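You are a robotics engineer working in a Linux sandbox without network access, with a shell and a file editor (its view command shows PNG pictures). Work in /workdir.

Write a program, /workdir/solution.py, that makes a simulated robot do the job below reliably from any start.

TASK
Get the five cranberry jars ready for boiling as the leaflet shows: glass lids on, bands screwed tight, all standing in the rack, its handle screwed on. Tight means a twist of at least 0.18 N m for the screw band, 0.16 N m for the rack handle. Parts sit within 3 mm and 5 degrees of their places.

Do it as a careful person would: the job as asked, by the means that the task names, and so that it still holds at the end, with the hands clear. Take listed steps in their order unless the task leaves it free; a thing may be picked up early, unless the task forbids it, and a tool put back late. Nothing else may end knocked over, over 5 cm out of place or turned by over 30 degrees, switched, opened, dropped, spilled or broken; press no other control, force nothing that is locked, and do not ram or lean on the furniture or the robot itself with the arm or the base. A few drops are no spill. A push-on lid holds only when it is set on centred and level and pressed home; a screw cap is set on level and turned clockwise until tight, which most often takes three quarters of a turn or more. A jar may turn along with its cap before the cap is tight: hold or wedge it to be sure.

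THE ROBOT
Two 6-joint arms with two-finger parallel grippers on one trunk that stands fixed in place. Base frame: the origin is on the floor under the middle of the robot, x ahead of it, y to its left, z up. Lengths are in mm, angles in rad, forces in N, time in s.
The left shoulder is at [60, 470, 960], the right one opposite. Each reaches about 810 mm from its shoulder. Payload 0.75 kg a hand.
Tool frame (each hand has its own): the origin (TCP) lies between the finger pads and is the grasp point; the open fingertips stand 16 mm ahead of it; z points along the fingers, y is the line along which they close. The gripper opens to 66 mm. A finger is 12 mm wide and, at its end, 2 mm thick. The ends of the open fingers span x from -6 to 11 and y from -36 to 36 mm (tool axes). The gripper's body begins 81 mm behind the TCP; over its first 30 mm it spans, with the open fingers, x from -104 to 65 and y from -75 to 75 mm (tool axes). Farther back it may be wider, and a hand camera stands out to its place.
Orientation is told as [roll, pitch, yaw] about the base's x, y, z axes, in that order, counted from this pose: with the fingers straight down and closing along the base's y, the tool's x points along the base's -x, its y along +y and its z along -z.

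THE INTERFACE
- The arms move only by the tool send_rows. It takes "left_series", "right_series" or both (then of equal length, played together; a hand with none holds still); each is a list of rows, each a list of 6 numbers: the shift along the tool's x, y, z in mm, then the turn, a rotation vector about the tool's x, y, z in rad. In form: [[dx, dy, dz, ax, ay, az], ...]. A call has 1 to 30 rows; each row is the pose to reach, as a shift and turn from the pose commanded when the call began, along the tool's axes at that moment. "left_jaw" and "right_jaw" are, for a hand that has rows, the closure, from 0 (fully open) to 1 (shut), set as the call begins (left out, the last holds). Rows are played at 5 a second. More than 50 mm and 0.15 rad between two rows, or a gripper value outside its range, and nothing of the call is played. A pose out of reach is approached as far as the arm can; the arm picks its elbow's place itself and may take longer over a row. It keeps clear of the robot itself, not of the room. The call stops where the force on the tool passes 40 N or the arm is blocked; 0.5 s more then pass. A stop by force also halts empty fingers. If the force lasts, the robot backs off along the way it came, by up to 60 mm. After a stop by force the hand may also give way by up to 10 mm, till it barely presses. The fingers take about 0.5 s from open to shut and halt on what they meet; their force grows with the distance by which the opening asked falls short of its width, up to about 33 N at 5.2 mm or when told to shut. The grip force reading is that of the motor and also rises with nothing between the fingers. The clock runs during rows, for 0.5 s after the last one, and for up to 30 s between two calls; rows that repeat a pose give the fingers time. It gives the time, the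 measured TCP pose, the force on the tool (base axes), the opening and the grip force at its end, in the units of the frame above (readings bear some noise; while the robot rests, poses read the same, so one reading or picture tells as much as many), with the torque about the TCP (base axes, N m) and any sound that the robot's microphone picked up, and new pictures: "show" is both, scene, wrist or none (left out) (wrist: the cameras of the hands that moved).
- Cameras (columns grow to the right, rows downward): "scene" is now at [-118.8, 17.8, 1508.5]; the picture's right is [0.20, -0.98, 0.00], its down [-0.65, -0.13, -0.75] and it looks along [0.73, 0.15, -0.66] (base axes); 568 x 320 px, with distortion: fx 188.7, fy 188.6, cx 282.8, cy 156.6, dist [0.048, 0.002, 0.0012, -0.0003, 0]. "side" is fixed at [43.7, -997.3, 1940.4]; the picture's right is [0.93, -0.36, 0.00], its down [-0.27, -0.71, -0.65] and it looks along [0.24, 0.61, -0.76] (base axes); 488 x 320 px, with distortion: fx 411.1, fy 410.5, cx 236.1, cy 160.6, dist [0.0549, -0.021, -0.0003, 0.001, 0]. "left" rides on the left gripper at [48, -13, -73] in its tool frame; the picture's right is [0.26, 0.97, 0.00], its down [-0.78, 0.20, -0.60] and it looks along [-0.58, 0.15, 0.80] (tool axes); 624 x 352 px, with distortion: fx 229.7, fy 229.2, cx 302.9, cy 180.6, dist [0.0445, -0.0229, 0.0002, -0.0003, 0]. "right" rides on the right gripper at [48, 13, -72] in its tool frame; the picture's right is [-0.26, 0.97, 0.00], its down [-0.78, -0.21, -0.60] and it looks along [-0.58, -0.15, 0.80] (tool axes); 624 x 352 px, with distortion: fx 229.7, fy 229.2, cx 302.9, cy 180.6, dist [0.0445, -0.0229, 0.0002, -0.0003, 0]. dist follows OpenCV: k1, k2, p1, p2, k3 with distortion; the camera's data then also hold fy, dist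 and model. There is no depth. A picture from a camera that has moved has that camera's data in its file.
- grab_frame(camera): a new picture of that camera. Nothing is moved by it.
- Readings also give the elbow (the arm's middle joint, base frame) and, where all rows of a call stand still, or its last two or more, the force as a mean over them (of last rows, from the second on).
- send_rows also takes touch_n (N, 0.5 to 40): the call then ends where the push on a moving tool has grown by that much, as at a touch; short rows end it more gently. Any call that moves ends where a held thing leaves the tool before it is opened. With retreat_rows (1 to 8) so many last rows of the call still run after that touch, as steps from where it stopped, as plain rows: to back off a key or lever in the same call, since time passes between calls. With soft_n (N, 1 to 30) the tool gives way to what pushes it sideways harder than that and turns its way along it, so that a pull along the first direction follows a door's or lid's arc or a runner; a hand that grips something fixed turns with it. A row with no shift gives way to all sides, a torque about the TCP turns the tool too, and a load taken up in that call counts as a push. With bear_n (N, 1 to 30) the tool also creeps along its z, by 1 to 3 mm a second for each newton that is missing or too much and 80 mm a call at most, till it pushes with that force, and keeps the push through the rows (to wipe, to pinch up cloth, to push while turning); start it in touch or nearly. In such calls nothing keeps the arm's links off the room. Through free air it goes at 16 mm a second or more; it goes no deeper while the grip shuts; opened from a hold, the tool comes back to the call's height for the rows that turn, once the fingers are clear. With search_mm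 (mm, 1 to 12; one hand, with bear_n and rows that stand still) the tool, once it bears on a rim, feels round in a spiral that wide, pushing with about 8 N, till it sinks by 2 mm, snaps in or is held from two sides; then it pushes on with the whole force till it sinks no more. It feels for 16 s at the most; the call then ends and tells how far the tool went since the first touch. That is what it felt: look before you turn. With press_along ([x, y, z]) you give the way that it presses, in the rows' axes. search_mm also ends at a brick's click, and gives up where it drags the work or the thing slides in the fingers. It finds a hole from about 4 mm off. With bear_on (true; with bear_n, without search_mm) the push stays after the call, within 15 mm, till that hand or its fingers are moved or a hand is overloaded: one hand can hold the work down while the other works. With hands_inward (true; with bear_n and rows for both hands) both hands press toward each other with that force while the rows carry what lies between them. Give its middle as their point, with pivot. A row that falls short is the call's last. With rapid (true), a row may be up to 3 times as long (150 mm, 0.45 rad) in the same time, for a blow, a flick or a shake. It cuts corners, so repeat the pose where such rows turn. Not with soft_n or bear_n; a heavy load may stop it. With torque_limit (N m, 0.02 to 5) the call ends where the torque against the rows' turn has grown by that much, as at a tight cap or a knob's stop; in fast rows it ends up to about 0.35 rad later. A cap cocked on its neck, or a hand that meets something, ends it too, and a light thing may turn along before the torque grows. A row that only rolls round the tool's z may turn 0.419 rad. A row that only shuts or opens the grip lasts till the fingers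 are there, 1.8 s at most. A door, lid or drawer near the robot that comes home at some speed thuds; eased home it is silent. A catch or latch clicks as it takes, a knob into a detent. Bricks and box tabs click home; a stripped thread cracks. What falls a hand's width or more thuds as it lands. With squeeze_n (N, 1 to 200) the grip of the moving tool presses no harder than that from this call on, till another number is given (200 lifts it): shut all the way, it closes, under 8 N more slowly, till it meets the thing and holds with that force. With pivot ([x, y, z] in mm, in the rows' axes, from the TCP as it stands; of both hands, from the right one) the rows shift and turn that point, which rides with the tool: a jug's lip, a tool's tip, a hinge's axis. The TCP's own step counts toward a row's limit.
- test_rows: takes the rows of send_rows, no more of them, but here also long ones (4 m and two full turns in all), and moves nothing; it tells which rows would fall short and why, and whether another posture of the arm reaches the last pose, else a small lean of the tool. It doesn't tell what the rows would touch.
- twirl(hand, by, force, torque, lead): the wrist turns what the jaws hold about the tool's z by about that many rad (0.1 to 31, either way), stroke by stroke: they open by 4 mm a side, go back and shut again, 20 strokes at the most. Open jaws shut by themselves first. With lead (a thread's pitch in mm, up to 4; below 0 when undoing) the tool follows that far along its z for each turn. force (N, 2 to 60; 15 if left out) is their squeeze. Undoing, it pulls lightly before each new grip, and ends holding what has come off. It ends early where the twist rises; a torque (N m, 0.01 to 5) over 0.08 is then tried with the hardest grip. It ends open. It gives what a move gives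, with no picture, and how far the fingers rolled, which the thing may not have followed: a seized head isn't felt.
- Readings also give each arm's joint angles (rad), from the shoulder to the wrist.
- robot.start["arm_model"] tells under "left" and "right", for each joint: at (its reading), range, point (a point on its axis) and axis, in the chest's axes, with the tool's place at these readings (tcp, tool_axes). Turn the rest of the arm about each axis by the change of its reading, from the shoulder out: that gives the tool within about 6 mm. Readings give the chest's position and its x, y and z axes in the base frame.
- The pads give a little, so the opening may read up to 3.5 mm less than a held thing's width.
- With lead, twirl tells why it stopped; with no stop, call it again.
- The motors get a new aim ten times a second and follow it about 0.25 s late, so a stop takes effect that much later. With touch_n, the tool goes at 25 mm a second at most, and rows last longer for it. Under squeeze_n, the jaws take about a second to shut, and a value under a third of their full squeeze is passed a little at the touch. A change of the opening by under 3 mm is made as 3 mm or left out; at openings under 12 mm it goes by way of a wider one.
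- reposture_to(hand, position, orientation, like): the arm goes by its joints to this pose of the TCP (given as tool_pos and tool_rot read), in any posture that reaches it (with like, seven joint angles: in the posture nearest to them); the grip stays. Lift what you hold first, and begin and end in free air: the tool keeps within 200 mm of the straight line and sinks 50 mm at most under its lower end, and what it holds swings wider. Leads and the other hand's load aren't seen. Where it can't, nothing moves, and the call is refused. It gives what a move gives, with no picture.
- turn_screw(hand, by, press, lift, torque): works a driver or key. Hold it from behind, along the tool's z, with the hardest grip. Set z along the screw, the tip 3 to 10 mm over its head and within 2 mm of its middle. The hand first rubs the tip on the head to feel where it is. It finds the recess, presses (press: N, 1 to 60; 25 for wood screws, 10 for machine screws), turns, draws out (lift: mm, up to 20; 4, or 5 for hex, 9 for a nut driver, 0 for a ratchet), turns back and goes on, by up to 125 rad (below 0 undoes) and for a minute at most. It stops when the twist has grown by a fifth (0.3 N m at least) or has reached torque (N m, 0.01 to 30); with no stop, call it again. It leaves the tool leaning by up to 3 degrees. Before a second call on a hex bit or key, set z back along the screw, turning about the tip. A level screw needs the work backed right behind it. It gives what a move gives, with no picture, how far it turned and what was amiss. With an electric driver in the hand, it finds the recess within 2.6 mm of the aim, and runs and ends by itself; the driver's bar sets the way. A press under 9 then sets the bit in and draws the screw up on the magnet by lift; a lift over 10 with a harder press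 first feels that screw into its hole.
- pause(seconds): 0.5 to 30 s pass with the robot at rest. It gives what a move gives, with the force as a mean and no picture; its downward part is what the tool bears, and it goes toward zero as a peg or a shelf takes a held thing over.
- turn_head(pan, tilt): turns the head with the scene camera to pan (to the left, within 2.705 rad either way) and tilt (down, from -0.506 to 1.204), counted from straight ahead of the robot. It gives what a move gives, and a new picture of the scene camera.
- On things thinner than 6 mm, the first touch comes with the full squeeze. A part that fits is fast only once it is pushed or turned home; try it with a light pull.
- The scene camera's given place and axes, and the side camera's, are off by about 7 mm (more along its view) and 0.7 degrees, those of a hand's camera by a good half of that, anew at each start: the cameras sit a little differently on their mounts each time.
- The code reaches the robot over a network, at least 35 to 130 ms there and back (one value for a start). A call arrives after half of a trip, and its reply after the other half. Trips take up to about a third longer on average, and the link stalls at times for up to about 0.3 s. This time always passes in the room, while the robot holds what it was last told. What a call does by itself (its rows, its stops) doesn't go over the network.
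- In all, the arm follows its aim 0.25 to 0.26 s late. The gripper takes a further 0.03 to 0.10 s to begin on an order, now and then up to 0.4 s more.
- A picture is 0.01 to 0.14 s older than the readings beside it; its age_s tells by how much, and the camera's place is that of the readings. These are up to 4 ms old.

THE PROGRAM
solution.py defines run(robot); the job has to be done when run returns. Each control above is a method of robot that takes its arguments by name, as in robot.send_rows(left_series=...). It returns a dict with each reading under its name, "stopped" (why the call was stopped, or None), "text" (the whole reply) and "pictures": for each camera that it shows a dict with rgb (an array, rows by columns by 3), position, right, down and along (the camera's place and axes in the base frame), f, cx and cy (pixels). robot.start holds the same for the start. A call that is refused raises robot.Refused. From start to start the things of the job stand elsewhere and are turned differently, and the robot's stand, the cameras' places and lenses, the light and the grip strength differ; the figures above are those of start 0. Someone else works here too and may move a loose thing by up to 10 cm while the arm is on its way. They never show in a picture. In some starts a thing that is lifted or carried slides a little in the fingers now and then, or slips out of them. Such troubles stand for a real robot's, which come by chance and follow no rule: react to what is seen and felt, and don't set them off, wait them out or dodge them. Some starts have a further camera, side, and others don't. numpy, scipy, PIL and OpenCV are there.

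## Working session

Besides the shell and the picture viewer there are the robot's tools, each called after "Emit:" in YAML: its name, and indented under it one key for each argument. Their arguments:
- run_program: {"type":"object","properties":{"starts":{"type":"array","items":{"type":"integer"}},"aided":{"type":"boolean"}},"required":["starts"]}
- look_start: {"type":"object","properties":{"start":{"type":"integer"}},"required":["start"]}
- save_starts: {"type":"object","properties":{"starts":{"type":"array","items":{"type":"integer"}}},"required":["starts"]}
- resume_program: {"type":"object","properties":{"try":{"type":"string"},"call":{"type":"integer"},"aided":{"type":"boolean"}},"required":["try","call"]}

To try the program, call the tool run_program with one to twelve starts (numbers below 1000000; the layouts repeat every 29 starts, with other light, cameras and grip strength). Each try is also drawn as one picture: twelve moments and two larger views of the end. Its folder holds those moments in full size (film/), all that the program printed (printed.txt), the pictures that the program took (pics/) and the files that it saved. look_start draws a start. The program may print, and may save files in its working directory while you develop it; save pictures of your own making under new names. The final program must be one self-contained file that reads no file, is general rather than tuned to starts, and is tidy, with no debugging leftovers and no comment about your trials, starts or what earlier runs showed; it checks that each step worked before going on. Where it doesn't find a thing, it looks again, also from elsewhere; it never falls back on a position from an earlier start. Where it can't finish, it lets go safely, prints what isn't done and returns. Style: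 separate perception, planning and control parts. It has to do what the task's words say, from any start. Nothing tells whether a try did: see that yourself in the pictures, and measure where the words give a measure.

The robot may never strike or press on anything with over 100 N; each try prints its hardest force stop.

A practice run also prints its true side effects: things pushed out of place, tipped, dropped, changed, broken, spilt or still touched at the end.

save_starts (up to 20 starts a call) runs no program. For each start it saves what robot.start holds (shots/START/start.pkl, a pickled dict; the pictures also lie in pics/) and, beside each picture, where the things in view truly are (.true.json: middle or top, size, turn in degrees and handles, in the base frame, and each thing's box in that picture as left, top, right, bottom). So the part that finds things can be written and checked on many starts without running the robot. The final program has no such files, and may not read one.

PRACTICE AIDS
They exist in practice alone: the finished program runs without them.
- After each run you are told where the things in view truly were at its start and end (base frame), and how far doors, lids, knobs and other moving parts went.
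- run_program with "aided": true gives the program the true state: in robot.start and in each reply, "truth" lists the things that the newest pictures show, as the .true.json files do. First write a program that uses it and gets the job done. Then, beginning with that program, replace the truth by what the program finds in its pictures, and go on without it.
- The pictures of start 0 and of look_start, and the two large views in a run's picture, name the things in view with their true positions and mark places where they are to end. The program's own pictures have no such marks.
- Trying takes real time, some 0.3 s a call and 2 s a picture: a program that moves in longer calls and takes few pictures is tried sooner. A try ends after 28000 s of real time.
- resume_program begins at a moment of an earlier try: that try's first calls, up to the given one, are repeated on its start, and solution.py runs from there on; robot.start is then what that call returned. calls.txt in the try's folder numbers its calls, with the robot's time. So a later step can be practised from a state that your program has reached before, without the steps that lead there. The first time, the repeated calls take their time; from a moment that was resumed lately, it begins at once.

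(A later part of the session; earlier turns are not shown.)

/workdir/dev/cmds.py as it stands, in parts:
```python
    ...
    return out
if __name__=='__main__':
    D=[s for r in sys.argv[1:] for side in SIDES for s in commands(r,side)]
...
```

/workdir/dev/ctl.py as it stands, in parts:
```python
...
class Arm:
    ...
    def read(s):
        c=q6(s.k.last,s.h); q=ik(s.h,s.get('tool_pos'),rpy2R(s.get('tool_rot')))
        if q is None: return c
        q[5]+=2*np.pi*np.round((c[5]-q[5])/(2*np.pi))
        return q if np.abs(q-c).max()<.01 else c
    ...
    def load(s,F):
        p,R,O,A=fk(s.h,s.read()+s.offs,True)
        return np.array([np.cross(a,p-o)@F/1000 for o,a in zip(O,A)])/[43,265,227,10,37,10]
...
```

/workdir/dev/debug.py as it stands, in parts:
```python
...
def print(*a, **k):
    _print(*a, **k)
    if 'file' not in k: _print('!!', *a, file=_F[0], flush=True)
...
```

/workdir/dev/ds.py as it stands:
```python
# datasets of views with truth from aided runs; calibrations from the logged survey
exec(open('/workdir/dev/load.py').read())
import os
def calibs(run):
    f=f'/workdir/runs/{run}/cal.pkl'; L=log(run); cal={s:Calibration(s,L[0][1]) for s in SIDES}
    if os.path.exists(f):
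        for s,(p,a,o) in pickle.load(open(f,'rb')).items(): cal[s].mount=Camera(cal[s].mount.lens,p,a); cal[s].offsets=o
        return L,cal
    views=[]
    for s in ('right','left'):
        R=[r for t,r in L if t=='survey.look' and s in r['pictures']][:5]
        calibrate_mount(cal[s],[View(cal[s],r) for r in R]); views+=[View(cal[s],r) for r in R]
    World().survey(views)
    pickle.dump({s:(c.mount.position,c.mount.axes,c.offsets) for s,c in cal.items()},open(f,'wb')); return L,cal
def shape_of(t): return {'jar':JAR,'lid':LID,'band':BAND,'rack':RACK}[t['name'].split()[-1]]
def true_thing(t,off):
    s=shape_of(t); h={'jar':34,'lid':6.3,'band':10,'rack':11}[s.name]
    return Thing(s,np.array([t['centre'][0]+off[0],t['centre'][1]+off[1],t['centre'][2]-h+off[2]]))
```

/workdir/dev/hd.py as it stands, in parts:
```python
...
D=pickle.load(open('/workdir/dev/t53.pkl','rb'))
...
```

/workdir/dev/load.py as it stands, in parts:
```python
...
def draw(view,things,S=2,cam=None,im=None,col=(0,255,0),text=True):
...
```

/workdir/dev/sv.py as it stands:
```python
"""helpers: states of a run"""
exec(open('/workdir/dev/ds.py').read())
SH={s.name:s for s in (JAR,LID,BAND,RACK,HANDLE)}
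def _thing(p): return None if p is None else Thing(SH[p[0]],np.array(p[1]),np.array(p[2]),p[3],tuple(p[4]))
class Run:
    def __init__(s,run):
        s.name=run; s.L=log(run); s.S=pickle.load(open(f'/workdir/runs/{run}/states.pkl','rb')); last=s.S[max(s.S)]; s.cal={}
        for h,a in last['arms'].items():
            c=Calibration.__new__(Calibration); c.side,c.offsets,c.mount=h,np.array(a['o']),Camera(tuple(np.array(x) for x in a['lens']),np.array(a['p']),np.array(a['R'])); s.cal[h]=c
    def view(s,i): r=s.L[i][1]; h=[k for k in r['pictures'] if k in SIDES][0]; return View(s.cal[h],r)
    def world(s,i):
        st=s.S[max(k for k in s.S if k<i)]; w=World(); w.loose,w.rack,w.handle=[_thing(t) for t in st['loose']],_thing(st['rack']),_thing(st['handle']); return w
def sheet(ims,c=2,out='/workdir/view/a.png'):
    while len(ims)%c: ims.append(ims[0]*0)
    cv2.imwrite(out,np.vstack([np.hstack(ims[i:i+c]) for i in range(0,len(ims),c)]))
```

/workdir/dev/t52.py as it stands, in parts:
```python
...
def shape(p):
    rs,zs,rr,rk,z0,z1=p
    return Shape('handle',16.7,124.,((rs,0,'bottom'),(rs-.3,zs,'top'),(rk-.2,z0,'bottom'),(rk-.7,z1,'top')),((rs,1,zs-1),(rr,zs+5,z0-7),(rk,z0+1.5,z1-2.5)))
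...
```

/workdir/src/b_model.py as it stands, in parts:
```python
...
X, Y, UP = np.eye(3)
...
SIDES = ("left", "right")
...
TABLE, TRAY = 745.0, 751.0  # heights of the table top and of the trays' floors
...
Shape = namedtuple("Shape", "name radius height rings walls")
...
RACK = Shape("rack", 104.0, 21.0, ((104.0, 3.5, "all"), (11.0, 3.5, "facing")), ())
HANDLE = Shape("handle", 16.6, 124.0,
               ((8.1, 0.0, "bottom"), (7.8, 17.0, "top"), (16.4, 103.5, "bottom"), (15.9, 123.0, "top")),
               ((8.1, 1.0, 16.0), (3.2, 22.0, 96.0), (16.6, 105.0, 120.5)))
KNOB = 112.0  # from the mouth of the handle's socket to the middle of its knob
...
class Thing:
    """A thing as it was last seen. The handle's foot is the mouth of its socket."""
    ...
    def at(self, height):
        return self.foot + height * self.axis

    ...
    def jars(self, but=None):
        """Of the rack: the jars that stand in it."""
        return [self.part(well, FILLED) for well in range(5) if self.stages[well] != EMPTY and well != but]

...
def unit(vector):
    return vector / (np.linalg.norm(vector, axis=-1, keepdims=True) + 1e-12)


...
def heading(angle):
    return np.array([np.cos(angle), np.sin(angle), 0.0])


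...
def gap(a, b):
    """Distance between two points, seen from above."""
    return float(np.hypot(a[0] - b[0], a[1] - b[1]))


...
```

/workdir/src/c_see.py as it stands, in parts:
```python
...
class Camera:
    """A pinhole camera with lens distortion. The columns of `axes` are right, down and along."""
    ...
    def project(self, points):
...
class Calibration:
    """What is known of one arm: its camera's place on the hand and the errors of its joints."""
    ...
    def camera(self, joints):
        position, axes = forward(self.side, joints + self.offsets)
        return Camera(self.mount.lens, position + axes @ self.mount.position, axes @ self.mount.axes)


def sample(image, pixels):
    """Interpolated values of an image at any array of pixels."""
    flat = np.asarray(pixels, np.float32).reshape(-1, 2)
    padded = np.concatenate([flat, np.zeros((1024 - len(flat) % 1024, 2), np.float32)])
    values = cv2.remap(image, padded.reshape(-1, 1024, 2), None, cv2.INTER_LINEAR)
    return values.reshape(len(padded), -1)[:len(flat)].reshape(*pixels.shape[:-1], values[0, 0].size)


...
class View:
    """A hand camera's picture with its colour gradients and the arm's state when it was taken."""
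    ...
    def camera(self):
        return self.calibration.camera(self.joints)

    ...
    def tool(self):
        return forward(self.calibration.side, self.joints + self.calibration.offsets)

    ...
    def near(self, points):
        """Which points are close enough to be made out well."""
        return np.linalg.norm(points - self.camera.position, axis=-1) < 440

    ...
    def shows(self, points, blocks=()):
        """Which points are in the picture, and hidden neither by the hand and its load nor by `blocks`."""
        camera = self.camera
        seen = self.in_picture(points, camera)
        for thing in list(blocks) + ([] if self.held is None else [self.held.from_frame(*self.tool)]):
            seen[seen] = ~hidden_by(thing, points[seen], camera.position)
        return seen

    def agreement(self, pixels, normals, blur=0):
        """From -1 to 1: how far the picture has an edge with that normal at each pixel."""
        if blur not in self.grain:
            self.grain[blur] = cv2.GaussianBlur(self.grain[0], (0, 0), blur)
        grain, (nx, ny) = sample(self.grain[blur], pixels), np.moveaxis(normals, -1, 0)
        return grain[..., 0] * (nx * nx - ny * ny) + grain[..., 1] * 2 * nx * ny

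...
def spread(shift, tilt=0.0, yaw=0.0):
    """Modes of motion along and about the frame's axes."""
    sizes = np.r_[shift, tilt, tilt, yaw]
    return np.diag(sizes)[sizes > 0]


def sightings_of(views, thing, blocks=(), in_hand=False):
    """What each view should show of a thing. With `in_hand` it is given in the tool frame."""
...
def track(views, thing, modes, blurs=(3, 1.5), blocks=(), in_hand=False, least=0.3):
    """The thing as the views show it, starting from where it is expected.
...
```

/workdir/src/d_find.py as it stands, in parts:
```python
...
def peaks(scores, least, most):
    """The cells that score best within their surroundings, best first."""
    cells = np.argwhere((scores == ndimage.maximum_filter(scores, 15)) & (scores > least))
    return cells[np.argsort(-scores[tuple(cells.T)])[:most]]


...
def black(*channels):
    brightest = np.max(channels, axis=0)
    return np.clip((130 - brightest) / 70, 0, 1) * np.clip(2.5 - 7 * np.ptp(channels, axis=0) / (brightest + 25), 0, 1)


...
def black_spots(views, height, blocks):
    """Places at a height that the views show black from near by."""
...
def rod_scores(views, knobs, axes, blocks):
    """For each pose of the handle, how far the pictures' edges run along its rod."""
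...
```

View /workdir/view/a.png

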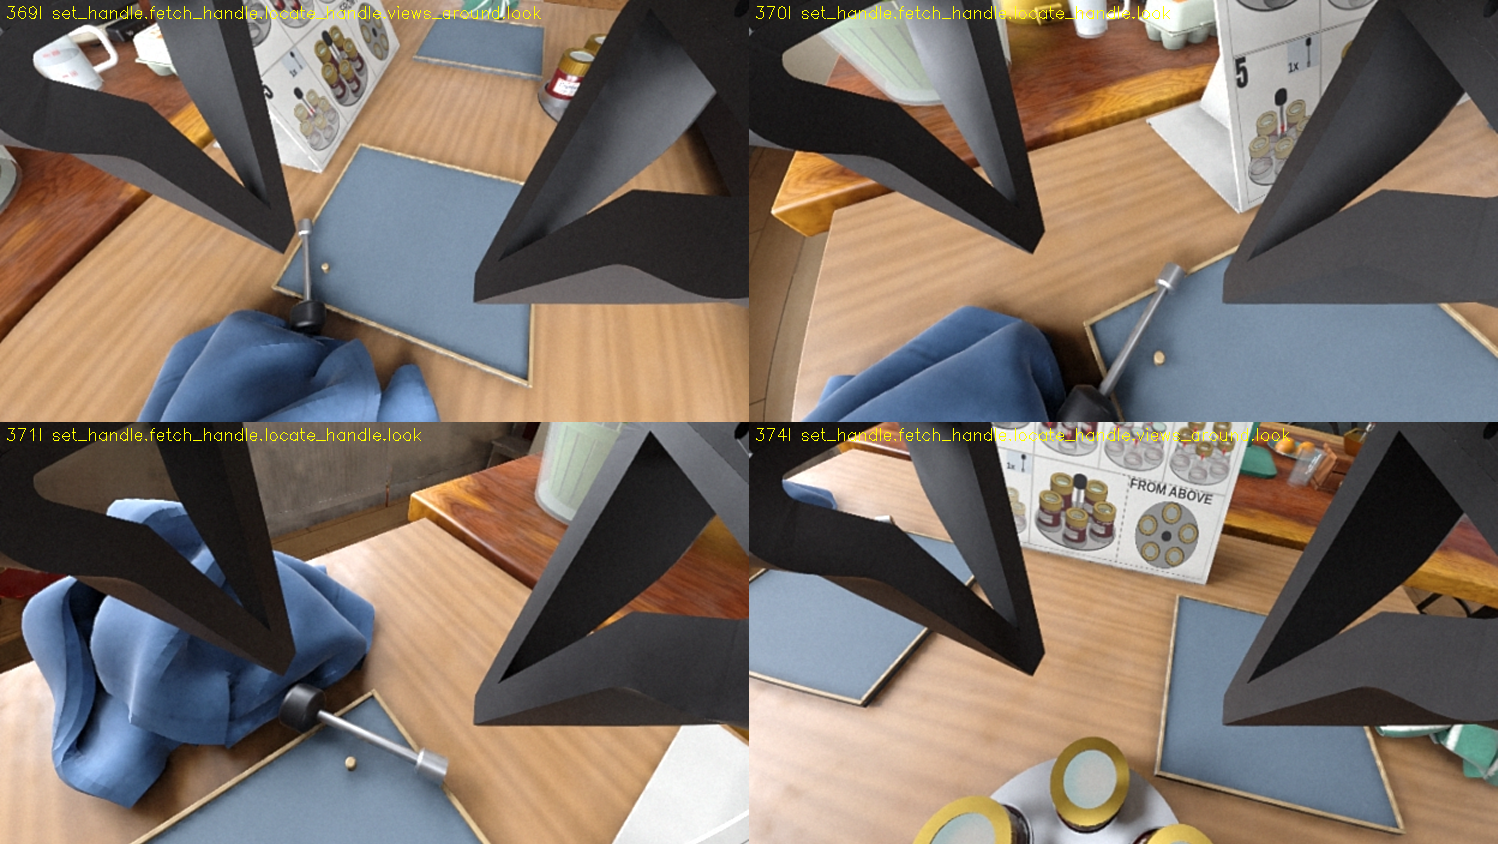

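```bash
cd /workdir && cat dev/t53.py dev/hd.py dev/t57.py; cat > dev/t60.py <<'E'
exec(open('/workdir/dev/sv.py').read())
R=Run('021_start96'); vs=[R.view(i) for i in (370,371,458)]
g=Thing(HANDLE,np.array([679.3,417.7,765.9]),unit(np.array([-.519,.855,-.02])))
f=g
for k in range(3):
    f=track(vs[:2],f,spread([4,4,2],.03,.03),least=.3); print(f.foot,f.axis,f.match)
ims=[]
for v in vs:
    im=draw(v,[f],S=4,text=False); u=(np.array([623,351])-v.camera.project(f.at(62)))*4; u=np.clip(u,[400,300],[624*4-400,352*4-300]).astype(int)
    ims.append(im[u[1]-300:u[1]+300,u[0]-400:u[0]+400]); print([round(track([v],f,spread([1,1,1],.005,.005),()).match,2)])
sheet(ims,2)
E
python3 dev/t60.py
```

```text
# handle dataset: survey views (+ later views of the handle search), with calibration and loose things
exec(open('/workdir/dev/ds.py').read())
from multiprocessing import Pool
def slim(r,h): return {**{k:v for k,v in r.items() if k.startswith(h)},'pictures':{h:r['pictures'][h]}}
def work(run):
    L=log(run); views=[]; raw=[]; cal={}
    for h in SIDES:
        c=cal[h]=Calibration(h,L[0][1]); R=[r for t,r in L[1:16] if h in r['pictures'] and r[h+'_grip_width']>60 and t in('view','survey.look')][-6:]
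        calibrate_mount(c,[View(c,r) for r in R]); views+=[View(c,r) for r in R]; raw+=[(h,slim(r,h)) for r in R]
    w=World(); w.survey(views)
    late=[(i,h,slim(r,h)) for i,(t,r) in enumerate(L) for h in SIDES if h in r['pictures'] and 'fetch_handle' in t and 'hand_over' not in t]
    return dict(run=run,cal={h:(c.mount.lens,c.mount.position,c.mount.axes,c.offsets) for h,c in cal.items()},raw=raw,late=late,loose=[(t.shape.name,t.foot) for t in w.loose],handle=None if w.handle is None else (w.handle.foot,w.handle.axis,w.handle.match))
runs=[f.split('/')[-1] for f in sorted(glob.glob('runs/015_*')+glob.glob('runs/020_*')+['runs/019_start2'])]
with Pool(2) as p: R=p.map(work,runs)
pickle.dump(R,open('dev/t53.pkl','wb'))
for r in R: print(r['run'],r['handle'],len(r['late']))
exec(open('/workdir/dev/sv.py').read())
D=pickle.load(open('/workdir/dev/t53.pkl','rb'))
def scene(d):
    cal={}
    for h,(lens,p,a,o) in d['cal'].items():
        c=Calibration.__new__(Calibration); c.side,c.offsets,c.mount=h,o,Camera(lens,p,a); cal[h]=c
    return cal,[View(cal[h],r) for h,r in d['raw']],[Thing(SH[n],f) for n,f in d['loose']]
exec(open('/workdir/dev/hd.py').read())
from multiprocessing import Pool
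TRUE={'015_start52':([528.5,420.4,764],[-.91,.42,.05]),'015_start53':([500,500,764],[-.72,-.69,.03]),'015_start54':([495,531,763],[-.37,-.93,.05]),'015_start55':None,'015_start56':([626.7,458,751],[0,0,1]),
'015_start57':([695,519,758],[-.77,-.63,.1]),'015_start58':([647.5,545.5,758],[-.33,-.94,.08]),'015_start60':([627,408.7,751],[0,0,1]),'019_start2':([628.7,408,751],[0,0,1]),'020_start1':([578.7,537.3,766],[.09,-1,.03]),
'020_start12':([635,555,766],[-.59,-.81,.03]),'020_start22':([520,314.5,760],[-.9,.44,.07]),'020_start3':([645.8,479,764],[-1,-.03,.04])}
def work(d):
    cal,V,loose=scene(d); T=TRUE[d['run']]; T=T and Thing(HANDLE,np.array(T[0],float),unit(np.array(T[1],float))); out=[]
    sets=[('survey',V,loose)]; late=[(i,View(cal[h],r)) for i,h,r in d['late']]
    sets+=[(i,[v],[]) for i,v in late]+[((late[k][0],late[k+1][0]),[late[k][1],late[k+1][1]],[]) for k in range(0,len(late)-1) if late[k][0] in (417,440,421,514,373,425)]
    for name,vs,others in sets:
        t=time.time(); f=find_handle(vs,others,None); t=time.time()-t
        ok=f is not None and T is not None and gap(f.foot,T.foot)<15 and gap(f.at(KNOB),T.at(KNOB))<12
        g=T and fit_handle(vs,replace(T,foot=T.foot+[6,-6,0]),others)
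        out.append('%s:%s%s'%(name,'-' if f is None else ('%.2f'%f.match if ok else 'FALSE%.2f%s%s'%(f.match,f.foot.round(),f.axis)),'' if not g else '(%.2f)'%g.match)+(' %.1fs'%t if name=='survey' else ''))
    return d['run']+' '+'  '.join(out)
with Pool(2) as p: print('\n'.join(p.map(work,D)))
[678.49 417.98 765.61] [-0.51  0.86 -0.03] 0.40613312228520776
[678.41 417.9  765.95] [-0.5   0.86 -0.04] 0.41547523288619376
[678.38 417.88 766.18] [-0.5   0.86 -0.04] 0.42644414375292083
[0.34]
[0.47]
[0.49]
```

View /workdir/view/a.png

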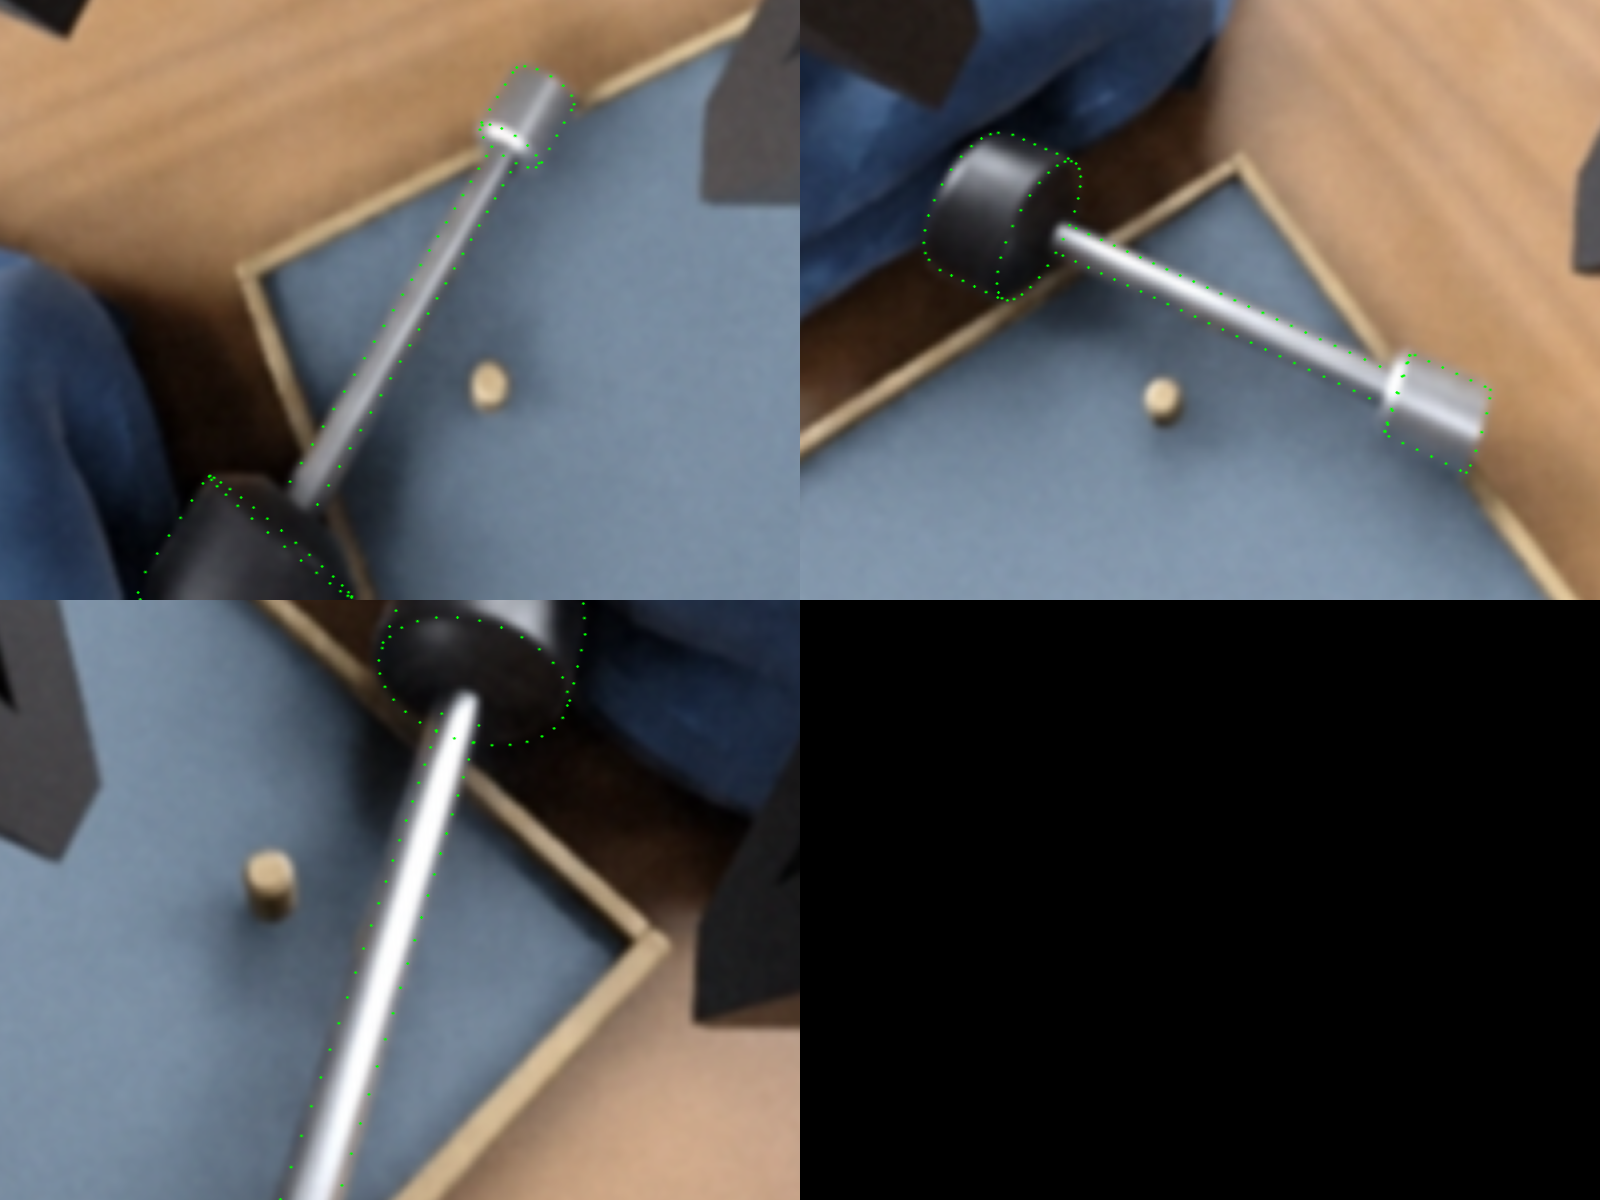

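```bash
cd /workdir && cat dev/ds.py; ls runs | tr '\n' ' '; cat > dev/t61.py <<'E'
# handle dataset 2: all views that may show the handle, with the handle's pose as finally grasped
exec(open('/workdir/dev/hd.py').read())
import re
TRUE={'015_start52':([528.5,420.4,764],[-.91,.42,.05]),'015_start53':([500,500,764],[-.72,-.69,.03]),'015_start54':([495,531,763],[-.37,-.93,.05]),'015_start55':None,'015_start56':([626.7,458,751],[0,0,1]),
'015_start57':([695,519,758],[-.77,-.63,.1]),'015_start58':([647.5,545.5,758],[-.33,-.94,.08]),'015_start60':([627,408.7,751],[0,0,1]),'019_start2':([628.7,408,751],[0,0,1]),'020_start1':([578.7,537.3,766],[.09,-1,.03]),
'020_start12':([635,555,766],[-.59,-.81,.03]),'020_start22':([520,314.5,760],[-.9,.44,.07]),'020_start3':([645.8,479,764],[-1,-.03,.04])}
def slim(r,h): return {**{k:v for k,v in r.items() if k.startswith(h)},'pictures':{h:r['pictures'][h]}}
for d in D: d['true']=TRUE[d['run']]; d['rack']=None
for run in sorted(f.split('/')[-1] for f in glob.glob('runs/02[1-9]_*')):
    try: R=Run(run)
    except Exception as e: print(run,e); continue
    T=open(f'runs/{run}/trace.txt').read(); m=re.findall(r'handle handle \[([^\]]*)\] ax\((\S+) (\S+)\) m(\S+)',T)
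    if not m: print(run,'none'); continue
    f=np.array(m[-1][0].split(),float); a=np.array([float(m[-1][1]),float(m[-1][2]),0]); a[2]=np.sqrt(max(0,1-a@a)) if a@a<.5 else .03
    hs=lambda r:[k for k in r['pictures'] if k in SIDES]
    raw=[(h,slim(r,h)) for t,r in R.L[1:16] if t=='survey.look' for h in hs(r)]
    late=[(i,h,slim(r,h)) for i,(t,r) in enumerate(R.L) for h in hs(r) if 'fetch_handle' in t and 'hand_over' not in t][:26]
    w=R.world(14); e=R.world(10**6)
    D.append(dict(run=run,cal={h:(c.mount.lens,c.mount.position,c.mount.axes,c.offsets) for h,c in R.cal.items()},raw=raw,late=late,loose=[(t.shape.name,t.foot) for t in w.loose],true=(f,a),rack=(e.rack.foot,e.rack.yaw)))
    print(run,f,a,m[-1][3],[x[3] for x in m[:3]],len(raw),len(late))
pickle.dump(D,open('dev/t61.pkl','wb'))
E
python3 dev/t61.py
```

```text
# datasets of views with truth from aided runs; calibrations from the logged survey
exec(open('/workdir/dev/load.py').read())
import os
def calibs(run):
    f=f'/workdir/runs/{run}/cal.pkl'; L=log(run); cal={s:Calibration(s,L[0][1]) for s in SIDES}
    if os.path.exists(f):
        for s,(p,a,o) in pickle.load(open(f,'rb')).items(): cal[s].mount=Camera(cal[s].mount.lens,p,a); cal[s].offsets=o
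        return L,cal
    views=[]
    for s in ('right','left'):
        R=[r for t,r in L if t=='survey.look' and s in r['pictures']][:5]
        calibrate_mount(cal[s],[View(cal[s],r) for r in R]); views+=[View(cal[s],r) for r in R]
    World().survey(views)
    pickle.dump({s:(c.mount.position,c.mount.axes,c.offsets) for s,c in cal.items()},open(f,'wb')); return L,cal
def shape_of(t): return {'jar':JAR,'lid':LID,'band':BAND,'rack':RACK}[t['name'].split()[-1]]
def true_thing(t,off):
    s=shape_of(t); h={'jar':34,'lid':6.3,'band':10,'rack':11}[s.name]
    return Thing(s,np.array([t['centre'][0]+off[0],t['centre'][1]+off[1],t['centre'][2]-h+off[2]]))
003_start7 004_start7 005_start1 005_start2 005_start22 005_start3 006_start1 006_start2 006_start22 007_start1 008_start1 009_start1 010_start1 011_start1 012_start1 012_start2 012_start22 012_start3 013_start1 013_start2 013_start22 013_start3 014_start40 014_start41 014_start42 014_start43 014_start44 014_start45 014_start46 014_start47 014_start48 014_start49 014_start50 014_start51 015_start52 015_start53 015_start54 015_start55 015_start56 015_start57 015_start58 015_start60 016_start1 016_start2 016_start22 016_start3 017_start1 017_start2 017_start22 017_start3 018_start1 019_start1 019_start12 019_start2 019_start22 020_start1 020_start12 020_start22 020_start3 021_start87 021_start91 021_start92 021_start93 021_start94 021_start95 021_start96 021_start97 021_start87 [640.7 547.3 768.3] [-0.3  -0.95  0.03] 0.40 ['0.52', '0.40'] 10 3
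021_start91 [621.9 462.2 751.1] [-0.   -0.01  1.  ] 0.56 ['0.59', '0.56'] 10 3
021_start92 [580.2 533.  768.3] [ 0.34 -0.94  0.03] 0.54 ['0.53', '0.54'] 10 3
021_start93 [635.2 457.3 749.4] [-0.  0.  1.] 0.59 ['0.64', '0.59'] 10 3
021_start94 [410.3 442.4 762.6] [ 0.77 -0.63  0.03] 0.60 ['0.47', '0.60'] 10 3
021_start95 [486.  406.7 760.7] [ 0.92 -0.38  0.03] 0.64 ['0.71', '0.64'] 10 3
021_start96 [679.4 417.4 763.5] [-0.52  0.85  0.03] 0.39 ['0.44', '0.46', '0.44'] 10 26
021_start97 none
```

```bash
cd /workdir && cat > dev/t62.py <<'E'
# gather true and false fits with many features
exec(open('/workdir/dev/sv.py').read())
from multiprocessing import Pool
D=pickle.load(open('/workdir/dev/t61.pkl','rb'))
def scene(d):
    cal={}
    for h,(lens,p,a,o) in d['cal'].items():
        c=Calibration.__new__(Calibration); c.side,c.offsets,c.mount=h,o,Camera(lens,p,a); cal[h]=c
    return cal,[View(cal[h],r) for h,r in d['raw']],[Thing(SH[n],f) for n,f in d['loose']]
def rawfit(views,guess,blocks):
    views=[v for v in views if v.near(guess.at(KNOB))]; best=replace(guess,match=.2)
    for _ in range(3):
        fit=track(views,best,spread([4,4,2],.03,.03),blocks=blocks,least=.5)
        if fit is None or fit.match<best.match: break
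        best=fit
    return best if best.match>.2 else None
def guesses_of(views,others):
    guesses=[Thing(HANDLE,spot-KNOB*UP) for spot in black_spots(views,TRAY+KNOB,others)]
    axes=np.array([[unit(heading(angle)+.06*UP)]*7 for angle in np.arange(0,2*np.pi,.05)]); aside=np.cross(axes,UP)*np.linspace(-10,10,7)[:,None]
    for spot in black_spots(views,TRAY+HANDLE.radius,others):
        scores=rod_scores([v for v in views if v.near(spot)],spot+aside,axes,others)
        guesses+=[Thing(HANDLE,spot+aside[i,j]-KNOB*axes[i,j],axes[i,j]) for i,j in peaks(scores,.1,3)]
    return guesses
def sets_of(d):
    cal,V,loose=scene(d); late=[(i,View(cal[h],r)) for i,h,r in d['late']]
    rack=[] if d['rack'] is None else Thing(RACK,d['rack'][0],yaw=d['rack'][1],stages=(4,)*5).jars()
    sets=[('survey',V,loose)]+[(str(i),[v],rack) for i,v in late]+[('s%d'%k,[V[k]],loose) for k in range(len(V))]
    sets+=[('%d+'%late[k][0],[late[k][1],late[k+1][1]],rack) for k in range(len(late)-1) if late[k+1][0]==late[k][0]+1 and gap(late[k][1].tool[0],late[k+1][1].tool[0])<40 and abs(late[k][1].tool[0][2]-late[k+1][1].tool[0][2])<15]
    return sets
def work(d):
    T=d['true']; T=T and Thing(HANDLE,np.array(T[0],float),unit(np.array(T[1],float))); out=[]
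    for name,vs,others in sets_of(d):
        for kind,g in ([('seed',T)] if T else [])+[('found',g) for g in guesses_of(vs,others)]:
            f=rawfit(vs,g,others)
            if f is None: continue
            ok=T is not None and gap(f.foot,T.foot)<15 and gap(f.at(KNOB),T.at(KNOB))<12
            if ok or kind=='found': out.append((d['run'],name,kind,ok,f.foot,f.axis,f.match))
    return out
if __name__=='__main__':
    with Pool(2) as p: R=sum(p.map(work,D,1),[])
    pickle.dump(R,open('dev/t62.pkl','wb')); print(len(R),sum(r[3] for r in R))
E
time timeout 570 python3 dev/t62.py
```

```text
2543 267
real	1m16.701s
user	2m21.825s
sys	0m2.304s
```

```bash
cd /workdir && cat > dev/t63.py <<'E'
src=open('/workdir/dev/t62.py').read().split("if __name__")[0]; exec(src)
R=pickle.load(open('dev/t62.pkl','rb'))
def colours(views,f,blocks,heights,offsets):
    out=[]
    for v in views:
        c=v.camera; mid=f.foot+np.array(heights)[:,None]*f.axis; side=unit(np.cross(f.axis,mid-c.position))
        pts=(mid[:,None]+side[:,None]*np.array(offsets)[:,None]).reshape(-1,3)
        col=sample(v.colour,c.project(pts)); col[~v.shows(pts,blocks)]=np.nan; out.append(col.reshape(len(heights),len(offsets),3))
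    return np.concatenate(out)
def part_match(views,f,blocks,rings,walls):
    t=replace(f,shape=Shape('p',0,124,rings,walls)); s=sightings_of(views,t,blocks)
    if not s: return np.nan
    return float(np.mean(np.concatenate([x.view.agreement(x.camera.project(x.points),x.normals) for x in s])))
def feats(d):
    out=[]; S={n:(vs,o) for n,vs,o in sets_of(d)}
    for r in R:
        if r[0]!=d['run'] or r[6]<.25: continue
        vs,o=S[r[1]]; f=Thing(HANDLE,r[4],r[5]); vs=[v for v in vs if v.near(f.at(KNOB))]
        if not vs: continue
        F=dict(rod=colours(vs,f,o,np.linspace(24,90,12),[-9,-2,0,2,9]),sock=colours(vs,f,o,np.linspace(3,14,4),[-13,-5,0,5,13]),knob=colours(vs,f,o,np.linspace(104,120,4),[-22,-11,-4,4,11,22]),
               ms=part_match(vs,f,o,HANDLE.rings[:2],HANDLE.walls[:1]),mr=part_match(vs,f,o,(),HANDLE.walls[1:2]),mk=part_match(vs,f,o,HANDLE.rings[2:],HANDLE.walls[2:]),dist=min(np.linalg.norm(v.camera.position-f.at(60)) for v in vs))
        out.append((r,F))
    return out
with Pool(2) as p: X_=sum(p.map(feats,D,1),[])
pickle.dump(X_,open('dev/t63.pkl','wb')); print(len(X_))
E
time python3 dev/t63.py 2>&1 | tail -3; cat > dev/t64.py <<'E'
exec(open('/workdir/dev/load.py').read())
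import warnings; warnings.simplefilter('ignore')
X_=pickle.load(open('dev/t63.pkl','rb'))
def chroma(c): return np.ptp(c,axis=-1)/(c.max(-1)+25)
def row(r,F):
    rod,so,kn=F['rod'],F['sock'],F['knob']
    return dict(m=r[6],ms=F['ms'],mr=F['mr'],mk=F['mk'],rodchroma=np.nanmedian(chroma(rod[:,1:4])),rodbright=np.nanmedian(rod[:,1:4].max((1,2))),sochroma=np.nanmedian(chroma(so[:,1:4])),sobright=np.nanmedian(so[:,1:4].max((1,2))),
      knchroma=np.nanmedian(chroma(kn[:,1:5])),knbright=np.nanmedian(kn[:,1:5].max(-1)),knblack=np.nanmean(np.where(np.isnan(kn[:,1:5,0]),np.nan,black(*np.moveaxis(kn[:,1:5],-1,0)))),
      ratio=np.nanmedian(rod[:,1:4].max((1,2)))/(np.nanmedian(kn[:,1:5].max(-1))+10),dist=F['dist'])
T=[row(r,F) for r,F in X_]; ok=np.array([r[3] for r,F in X_]); lying=np.array([r[5][2]<.7 for r,F in X_]); K=list(T[0]); A=np.array([[t[k] for k in K] for t in T])
if __name__=='__main__':
  for name,sel in (('true lying',ok&lying),('true standing',ok&~lying),('false lying m>.33',~ok&lying&(A[:,0]>.33)),('false standing m>.33',~ok&~lying&(A[:,0]>.33))):
    print(name,sel.sum())
    for i,k in enumerate(K): print('  %10s'%k,np.nanpercentile(A[sel,i],[0,3,10,50,90,97,100]).round(2),np.isnan(A[sel,i]).sum())
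E
python3 dev/t64.py
```

```text
1635
true lying 199
           m [0.32 0.39 0.42 0.53 0.67 0.72 0.77] 0
          ms [-0.03  0.08  0.16  0.39  0.62  0.68  0.84] 10
          mr [0.09 0.49 0.55 0.8  0.95 0.98 0.99] 0
          mk [0.11 0.3  0.39 0.53 0.7  0.76 0.81] 3
   rodchroma [0.   0.01 0.02 0.03 0.08 0.11 0.14] 0
   rodbright [116.5  132.69 153.25 196.57 241.23 252.81 254.89] 0
    sochroma [0.   0.01 0.02 0.05 0.13 0.18 0.29] 10
    sobright [ 76.64  90.31  96.99 194.81 254.35 254.8  254.9 ] 14
    knchroma [0.02 0.04 0.04 0.07 0.1  0.13 0.15] 8
    knbright [ 24.17  31.35  44.27  57.94  85.56 110.39 123.97] 8
     knblack [0.17 0.33 0.59 0.75 0.9  0.95 0.99] 8
       ratio [1.47 1.61 2.   2.72 3.92 4.37 6.53] 8
        dist [132.12 139.12 210.53 315.7  401.74 448.1  481.99] 0
true standing 65
           m [0.45 0.48 0.51 0.58 0.73 0.78 0.78] 0
          ms [0.21 0.24 0.29 0.39 0.48 0.52 0.56] 2
          mr [-0.27 -0.26 -0.17  0.23  0.69  0.76  0.76] 0
          mk [0.67 0.69 0.71 0.76 0.82 0.84 0.84] 0
   rodchroma [0.05 0.07 0.08 0.13 0.19 0.23 0.29] 0
   rodbright [ 57.52  69.12  77.38 104.48 129.43 140.38 141.18] 0
    sochroma [0.02 0.02 0.04 0.08 0.16 0.16 0.17] 2
    sobright [ 85.36  94.32 101.23 166.86 214.61 231.05 233.93] 2
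    knchroma [0.04 0.05 0.06 0.08 0.19 0.21 0.23] 0
    knbright [ 24.71  25.9   35.66  63.54  89.45  92.72 100.93] 0
     knblack [0.39 0.42 0.47 0.8  0.88 0.91 0.97] 0
       ratio [0.89 0.92 1.   1.47 2.08 2.31 2.79] 0
        dist [183.02 188.96 260.82 296.42 435.5  449.49 467.78] 0
false lying m>.33 278
           m [0.33 0.33 0.34 0.37 0.46 0.51 0.61] 0
          ms [-0.5  -0.26 -0.14  0.09  0.3   0.43  0.69] 54
          mr [-0.06  0.25  0.39  0.78  0.95  0.97  0.98] 1
          mk [-0.39 -0.25 -0.19 -0.02  0.36  0.51  0.68] 0
   rodchroma [0.01 0.05 0.1  0.23 0.38 0.43 0.48] 0
   rodbright [ 39.66  58.03  67.73  99.17 179.77 217.9  237.05] 4
    sochroma [0.03 0.05 0.11 0.23 0.4  0.46 0.5 ] 60
    sobright [ 44.71  69.4   89.7  153.12 197.33 220.37 253.14] 75
    knchroma [0.03 0.06 0.11 0.23 0.36 0.4  0.51] 0
    knbright [  5.7   39.48  49.3   89.5  130.55 152.62 187.58] 0
     knblack [0.01 0.07 0.16 0.33 0.7  0.85 1.  ] 0
       ratio [0.4  0.49 0.63 0.97 2.07 2.87 8.02] 4
        dist [142.19 291.99 313.03 389.11 425.36 454.98 468.18] 0
false standing m>.33 104
           m [0.33 0.33 0.33 0.35 0.41 0.49 0.56] 0
          ms [-0.27 -0.11 -0.02  0.16  0.34  0.53  0.69] 16
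          mr [-0.56 -0.46 -0.41 -0.1   0.33  0.55  0.75] 2
          mk [-0.08  0.16  0.3   0.64  0.76  0.89  0.92] 0
   rodchroma [0.02 0.04 0.07 0.2  0.42 0.5  0.55] 0
   rodbright [  4.87  14.87  63.89 112.46 185.96 219.38 224.98] 0
    sochroma [0.02 0.03 0.06 0.17 0.26 0.33 0.4 ] 36
    sobright [  6.4   67.21  87.82 127.28 179.93 204.76 228.06] 49
    knchroma [0.01 0.03 0.04 0.18 0.35 0.42 0.51] 0
    knbright [ 14.97  19.47  32.38  63.65 121.52 182.18 252.5 ] 0
     knblack [0.   0.07 0.25 0.5  0.75 0.78 0.88] 0
       ratio [0.12 0.44 0.66 1.39 2.37 3.24 4.07] 0
        dist [208.77 210.66 217.95 286.13 390.86 451.89 458.73] 0
real	0m7.619s
user	0m12.569s
sys	0m1.372s
```

```bash
cd /workdir && cat > dev/t65.py <<'E'
exec(open('/workdir/dev/t64.py').read().split("if __name__")[0])
c=lambda k,fill:np.nan_to_num(A[:,K.index(k)],nan=fill)
def grey(x): return np.clip(1.6-7*chroma(x),0,1)
def sh(F,k,sl): x=F[k][:,sl].reshape(-1,3); x=x[~np.isnan(x[:,0])]; return (grey(x).sum()+1)/(len(x)+3)
G=np.array([[sh(F,'rod',slice(1,4)),sh(F,'sock',slice(1,4)),sh(F,'knob',slice(1,5))] for r,F in X_])
feat=dict(m=c('m',0),ms=c('ms',.1),mr=c('mr',0),mk=c('mk',0),grod=G[:,0],gso=G[:,1],gkn=G[:,2],ratio=np.log(np.clip(c('ratio',1.3),.5,2.5)),black=c('knblack',.4))
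def logit(names,sel):
    Z=np.c_[np.array([feat[n] for n in names]).T,np.ones(len(ok))][sel]; y=ok[sel]; w=np.zeros(Z.shape[1])
    for _ in range(40):
        p=1/(1+np.exp(-Z@w)); w+=np.linalg.solve(Z.T*(p*(1-p))@Z+.02*np.diag([1]*len(names)+[0]),Z.T@(y-p)-.02*w*np.r_[[1]*len(names),0])
    s=Z@w; print(dict(zip(names+['1'],w.round(1))),'true low',np.sort(s[y])[:6].round(1),'false high',np.sort(s[~y])[-8:].round(1)); return s
al=np.ones(len(ok),bool)
logit(list(feat),al); logit(['m','mk','grod','gso','gkn','ratio'],al); logit(['m','grod','gso','gkn','ratio'],al)
feat['g']=G.mean(1); feat['gmin']=G.min(1); feat['e']=(feat['ms']+feat['mr']+feat['mk'])/3
logit(['m','g','ratio'],al); logit(['m','g'],al); logit(['m','g','mk'],al); s=logit(['m','g','mk','ratio'],al); logit(['e','g','ratio'],al)
for i in np.argsort(-np.where(ok,-99,s))[:12]: r=X_[i][0]; print('F',r[0],r[1],r[4].round(),r[5].round(2),round(s[i],1),{k:round(v[i],2) for k,v in feat.items() if k in('m','g','mk','ratio','ms','mr')})
for i in np.argsort(np.where(ok,s,99))[:8]: r=X_[i][0]; print('T',r[0],r[1],r[4].round(),r[5].round(2),round(s[i],1),{k:round(v[i],2) for k,v in feat.items() if k in('m','g','mk','ratio','ms','mr')})
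E
python3 dev/t65.py | sed 's/np.float64//g'
```

```text
{'m': (17.4), 'ms': (10.2), 'mr': (3.2), 'mk': (7.6), 'grod': (4.9), 'gso': (1.4), 'gkn': (3.3), 'ratio': (1.8), 'black': (1.5), '1': (-23.6)} true low [-3.3 -1.  -0.8 -0.5 -0.1  0. ] false high [-0.9 -0.8 -0.4 -0.3 -0.3  0.4  3.8  8.1]
{'m': (26.6), 'mk': (4.1), 'grod': (5.7), 'gso': (2.7), 'gkn': (2.4), 'ratio': (3.1), '1': (-22.8)} true low [-2.  -0.9 -0.8 -0.6 -0.6 -0.5] false high [0.3 0.3 0.3 1.1 1.4 3.1 4.5 7.8]
{'m': (31.1), 'grod': (3.4), 'gso': (2.7), 'gkn': (4.0), 'ratio': (2.5), '1': (-21.7)} true low [-2.3 -1.2 -1.1 -0.9 -0.7 -0.6] false high [-0.2  0.4  0.6  1.2  1.4  2.8  4.3  7.6]
{'m': (30.9), 'g': (9.6), 'ratio': (2.6), '1': (-21.3)} true low [-2.2 -1.4 -1.2 -0.9 -0.8 -0.5] false high [-0.2  0.3  0.4  1.1  1.4  3.   4.2  7.4]
{'m': (31.7), 'g': (12.7), '1': (-22.6)} true low [-3.5 -2.2 -1.4 -1.2 -1.1 -0.9] false high [0.4 0.4 0.5 1.1 1.1 1.8 3.2 7. ]
{'m': (29.3), 'g': (12.9), 'mk': (2.2), '1': (-22.8)} true low [-3.5 -2.  -1.1 -1.1 -0.8 -0.7] false high [0.4 0.8 0.9 1.2 1.5 1.6 3.4 7. ]
{'m': (27.5), 'g': (10.4), 'mk': (3.3), 'ratio': (2.9), '1': (-22.2)} true low [-2.2 -1.  -0.8 -0.7 -0.6 -0.4] false high [0.3 0.4 0.6 1.  1.4 2.6 4.5 7.6]
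{'e': (27.7), 'g': (8.0), 'ratio': (-0.4), '1': (-16.1)} true low [-3.7 -3.7 -3.5 -2.9 -2.9 -2.6] false high [0.2 0.6 0.8 1.1 2.3 2.3 2.7 6.6]
F 015_start55 s0 [709. 394. 761.] [-1.    0.02  0.06] 7.6 {'m': (0.61), 'ms': (0.22), 'mr': (0.89), 'mk': (0.68), 'ratio': (0.82), 'g': np.float32(0.81)}
F 015_start55 survey [709. 394. 761.] [-1.    0.03  0.07] 4.5 {'m': (0.51), 'ms': (0.09), 'mr': (0.68), 'mk': (0.65), 'ratio': (0.92), 'g': np.float32(0.75)}
F 015_start54 s5 [487. 518. 755.] [-0.29 -0.95  0.1 ] 2.6 {'m': (0.49), 'ms': (-0.12), 'mr': (0.81), 'mk': (0.42), 'ratio': (0.92), 'g': np.float32(0.71)}
F 015_start55 s4 [710. 389. 767.] [-1.    0.07  0.01] 1.4 {'m': (0.47), 'ms': (-0.02), 'mr': (0.44), 'mk': (0.61), 'ratio': (0.92), 'g': np.float32(0.58)}
F 015_start52 s1 [425. 478. 761.] [ 0.83 -0.56  0.07] 1.0 {'m': (0.41), 'ms': (0.13), 'mr': (0.94), 'mk': (0.28), 'ratio': (0.92), 'g': np.float32(0.79)}
F 015_start58 survey [581. 331. 762.] [0.24 0.97 0.06] 0.6 {'m': (0.45), 'ms': (-0.01), 'mr': (0.4), 'mk': (0.59), 'ratio': (0.57), 'g': np.float32(0.66)}
F 021_start87 survey [580. 331. 761.] [0.23 0.97 0.07] 0.4 {'m': (0.41), 'ms': (-0.02), 'mr': (0.27), 'mk': (0.5), 'ratio': (0.29), 'g': np.float32(0.85)}
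F 015_start54 s8 [433. -81. 753.] [-0.06  0.02  1.  ] 0.3 {'m': (0.55), 'ms': (0.1), 'mr': (-0.23), 'mk': (0.88), 'ratio': (0.2), 'g': np.float32(0.37)}
F 021_start95 s7 [450.  62. 751.] [-0.03  0.01  1.  ] -0.4 {'m': (0.39), 'ms': (0.17), 'mr': (-0.43), 'mk': (0.65), 'ratio': (-0.11), 'g': np.float32(0.9)}
F 021_start91 s0 [ 603. -128.  757.] [-0.01  0.02  1.  ] -0.6 {'m': (0.37), 'ms': (-0.01), 'mr': (-0.07), 'mk': (0.51), 'ratio': (0.57), 'g': np.float32(0.78)}
F 021_start95 s2 [432. -75. 753.] [-0.08  0.01  1.  ] -0.7 {'m': (0.53), 'ms': (0.34), 'mr': (-0.24), 'mk': (0.89), 'ratio': (-0.02), 'g': np.float32(0.39)}
F 015_start60 s3 [444.   1. 749.] [0.03 0.02 1.  ] -0.8 {'m': (0.36), 'ms': (0.18), 'mr': (0.05), 'mk': (0.47), 'ratio': (0.2), 'g': np.float32(0.9)}
T 020_start22 473 [515. 302. 768.] [-0.84  0.54  0.02] -2.2 {'m': (0.32), 'ms': (0.07), 'mr': (0.49), 'mk': (0.37), 'ratio': (0.92), 'g': np.float32(0.7)}
T 021_start87 404 [641. 547. 767.] [-0.31 -0.95  0.04] -1.0 {'m': (0.38), 'ms': (0.16), 'mr': (0.77), 'mk': (0.54), 'ratio': (0.72), 'g': np.float32(0.67)}
T 020_start22 432 [518. 305. 756.] [-0.85  0.53  0.09] -0.8 {'m': (0.4), 'ms': (0.26), 'mr': (0.09), 'mk': (0.61), 'ratio': (0.48), 'g': np.float32(0.67)}
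T 020_start22 424 [520. 311. 761.] [-0.89  0.44  0.07] -0.7 {'m': (0.49), 'ms': (0.39), 'mr': (0.67), 'mk': (0.0), 'ratio': (0.26), 'g': np.float32(0.71)}
T 020_start22 477 [517. 304. 758.] [-0.84  0.54  0.08] -0.6 {'m': (0.42), 'ms': (0.23), 'mr': (0.2), 'mk': (0.63), 'ratio': (0.44), 'g': np.float32(0.65)}
T 021_start87 407 [641. 544. 758.] [-0.31 -0.95  0.07] -0.4 {'m': (0.46), 'ms': (0.28), 'mr': (0.83), 'mk': (0.57), 'ratio': (0.39), 'g': np.float32(0.6)}
T 020_start22 460 [517. 305. 756.] [-0.85  0.52  0.09] -0.4 {'m': (0.42), 'ms': (0.27), 'mr': (0.16), 'mk': (0.62), 'ratio': (0.47), 'g': np.float32(0.67)}
T 020_start22 456 [520. 315. 765.] [-0.92  0.38  0.04] -0.2 {'m': (0.36), 'ms': (0.42), 'mr': (0.5), 'mk': (0.25), 'ratio': (0.92), 'g': np.float32(0.81)}
```

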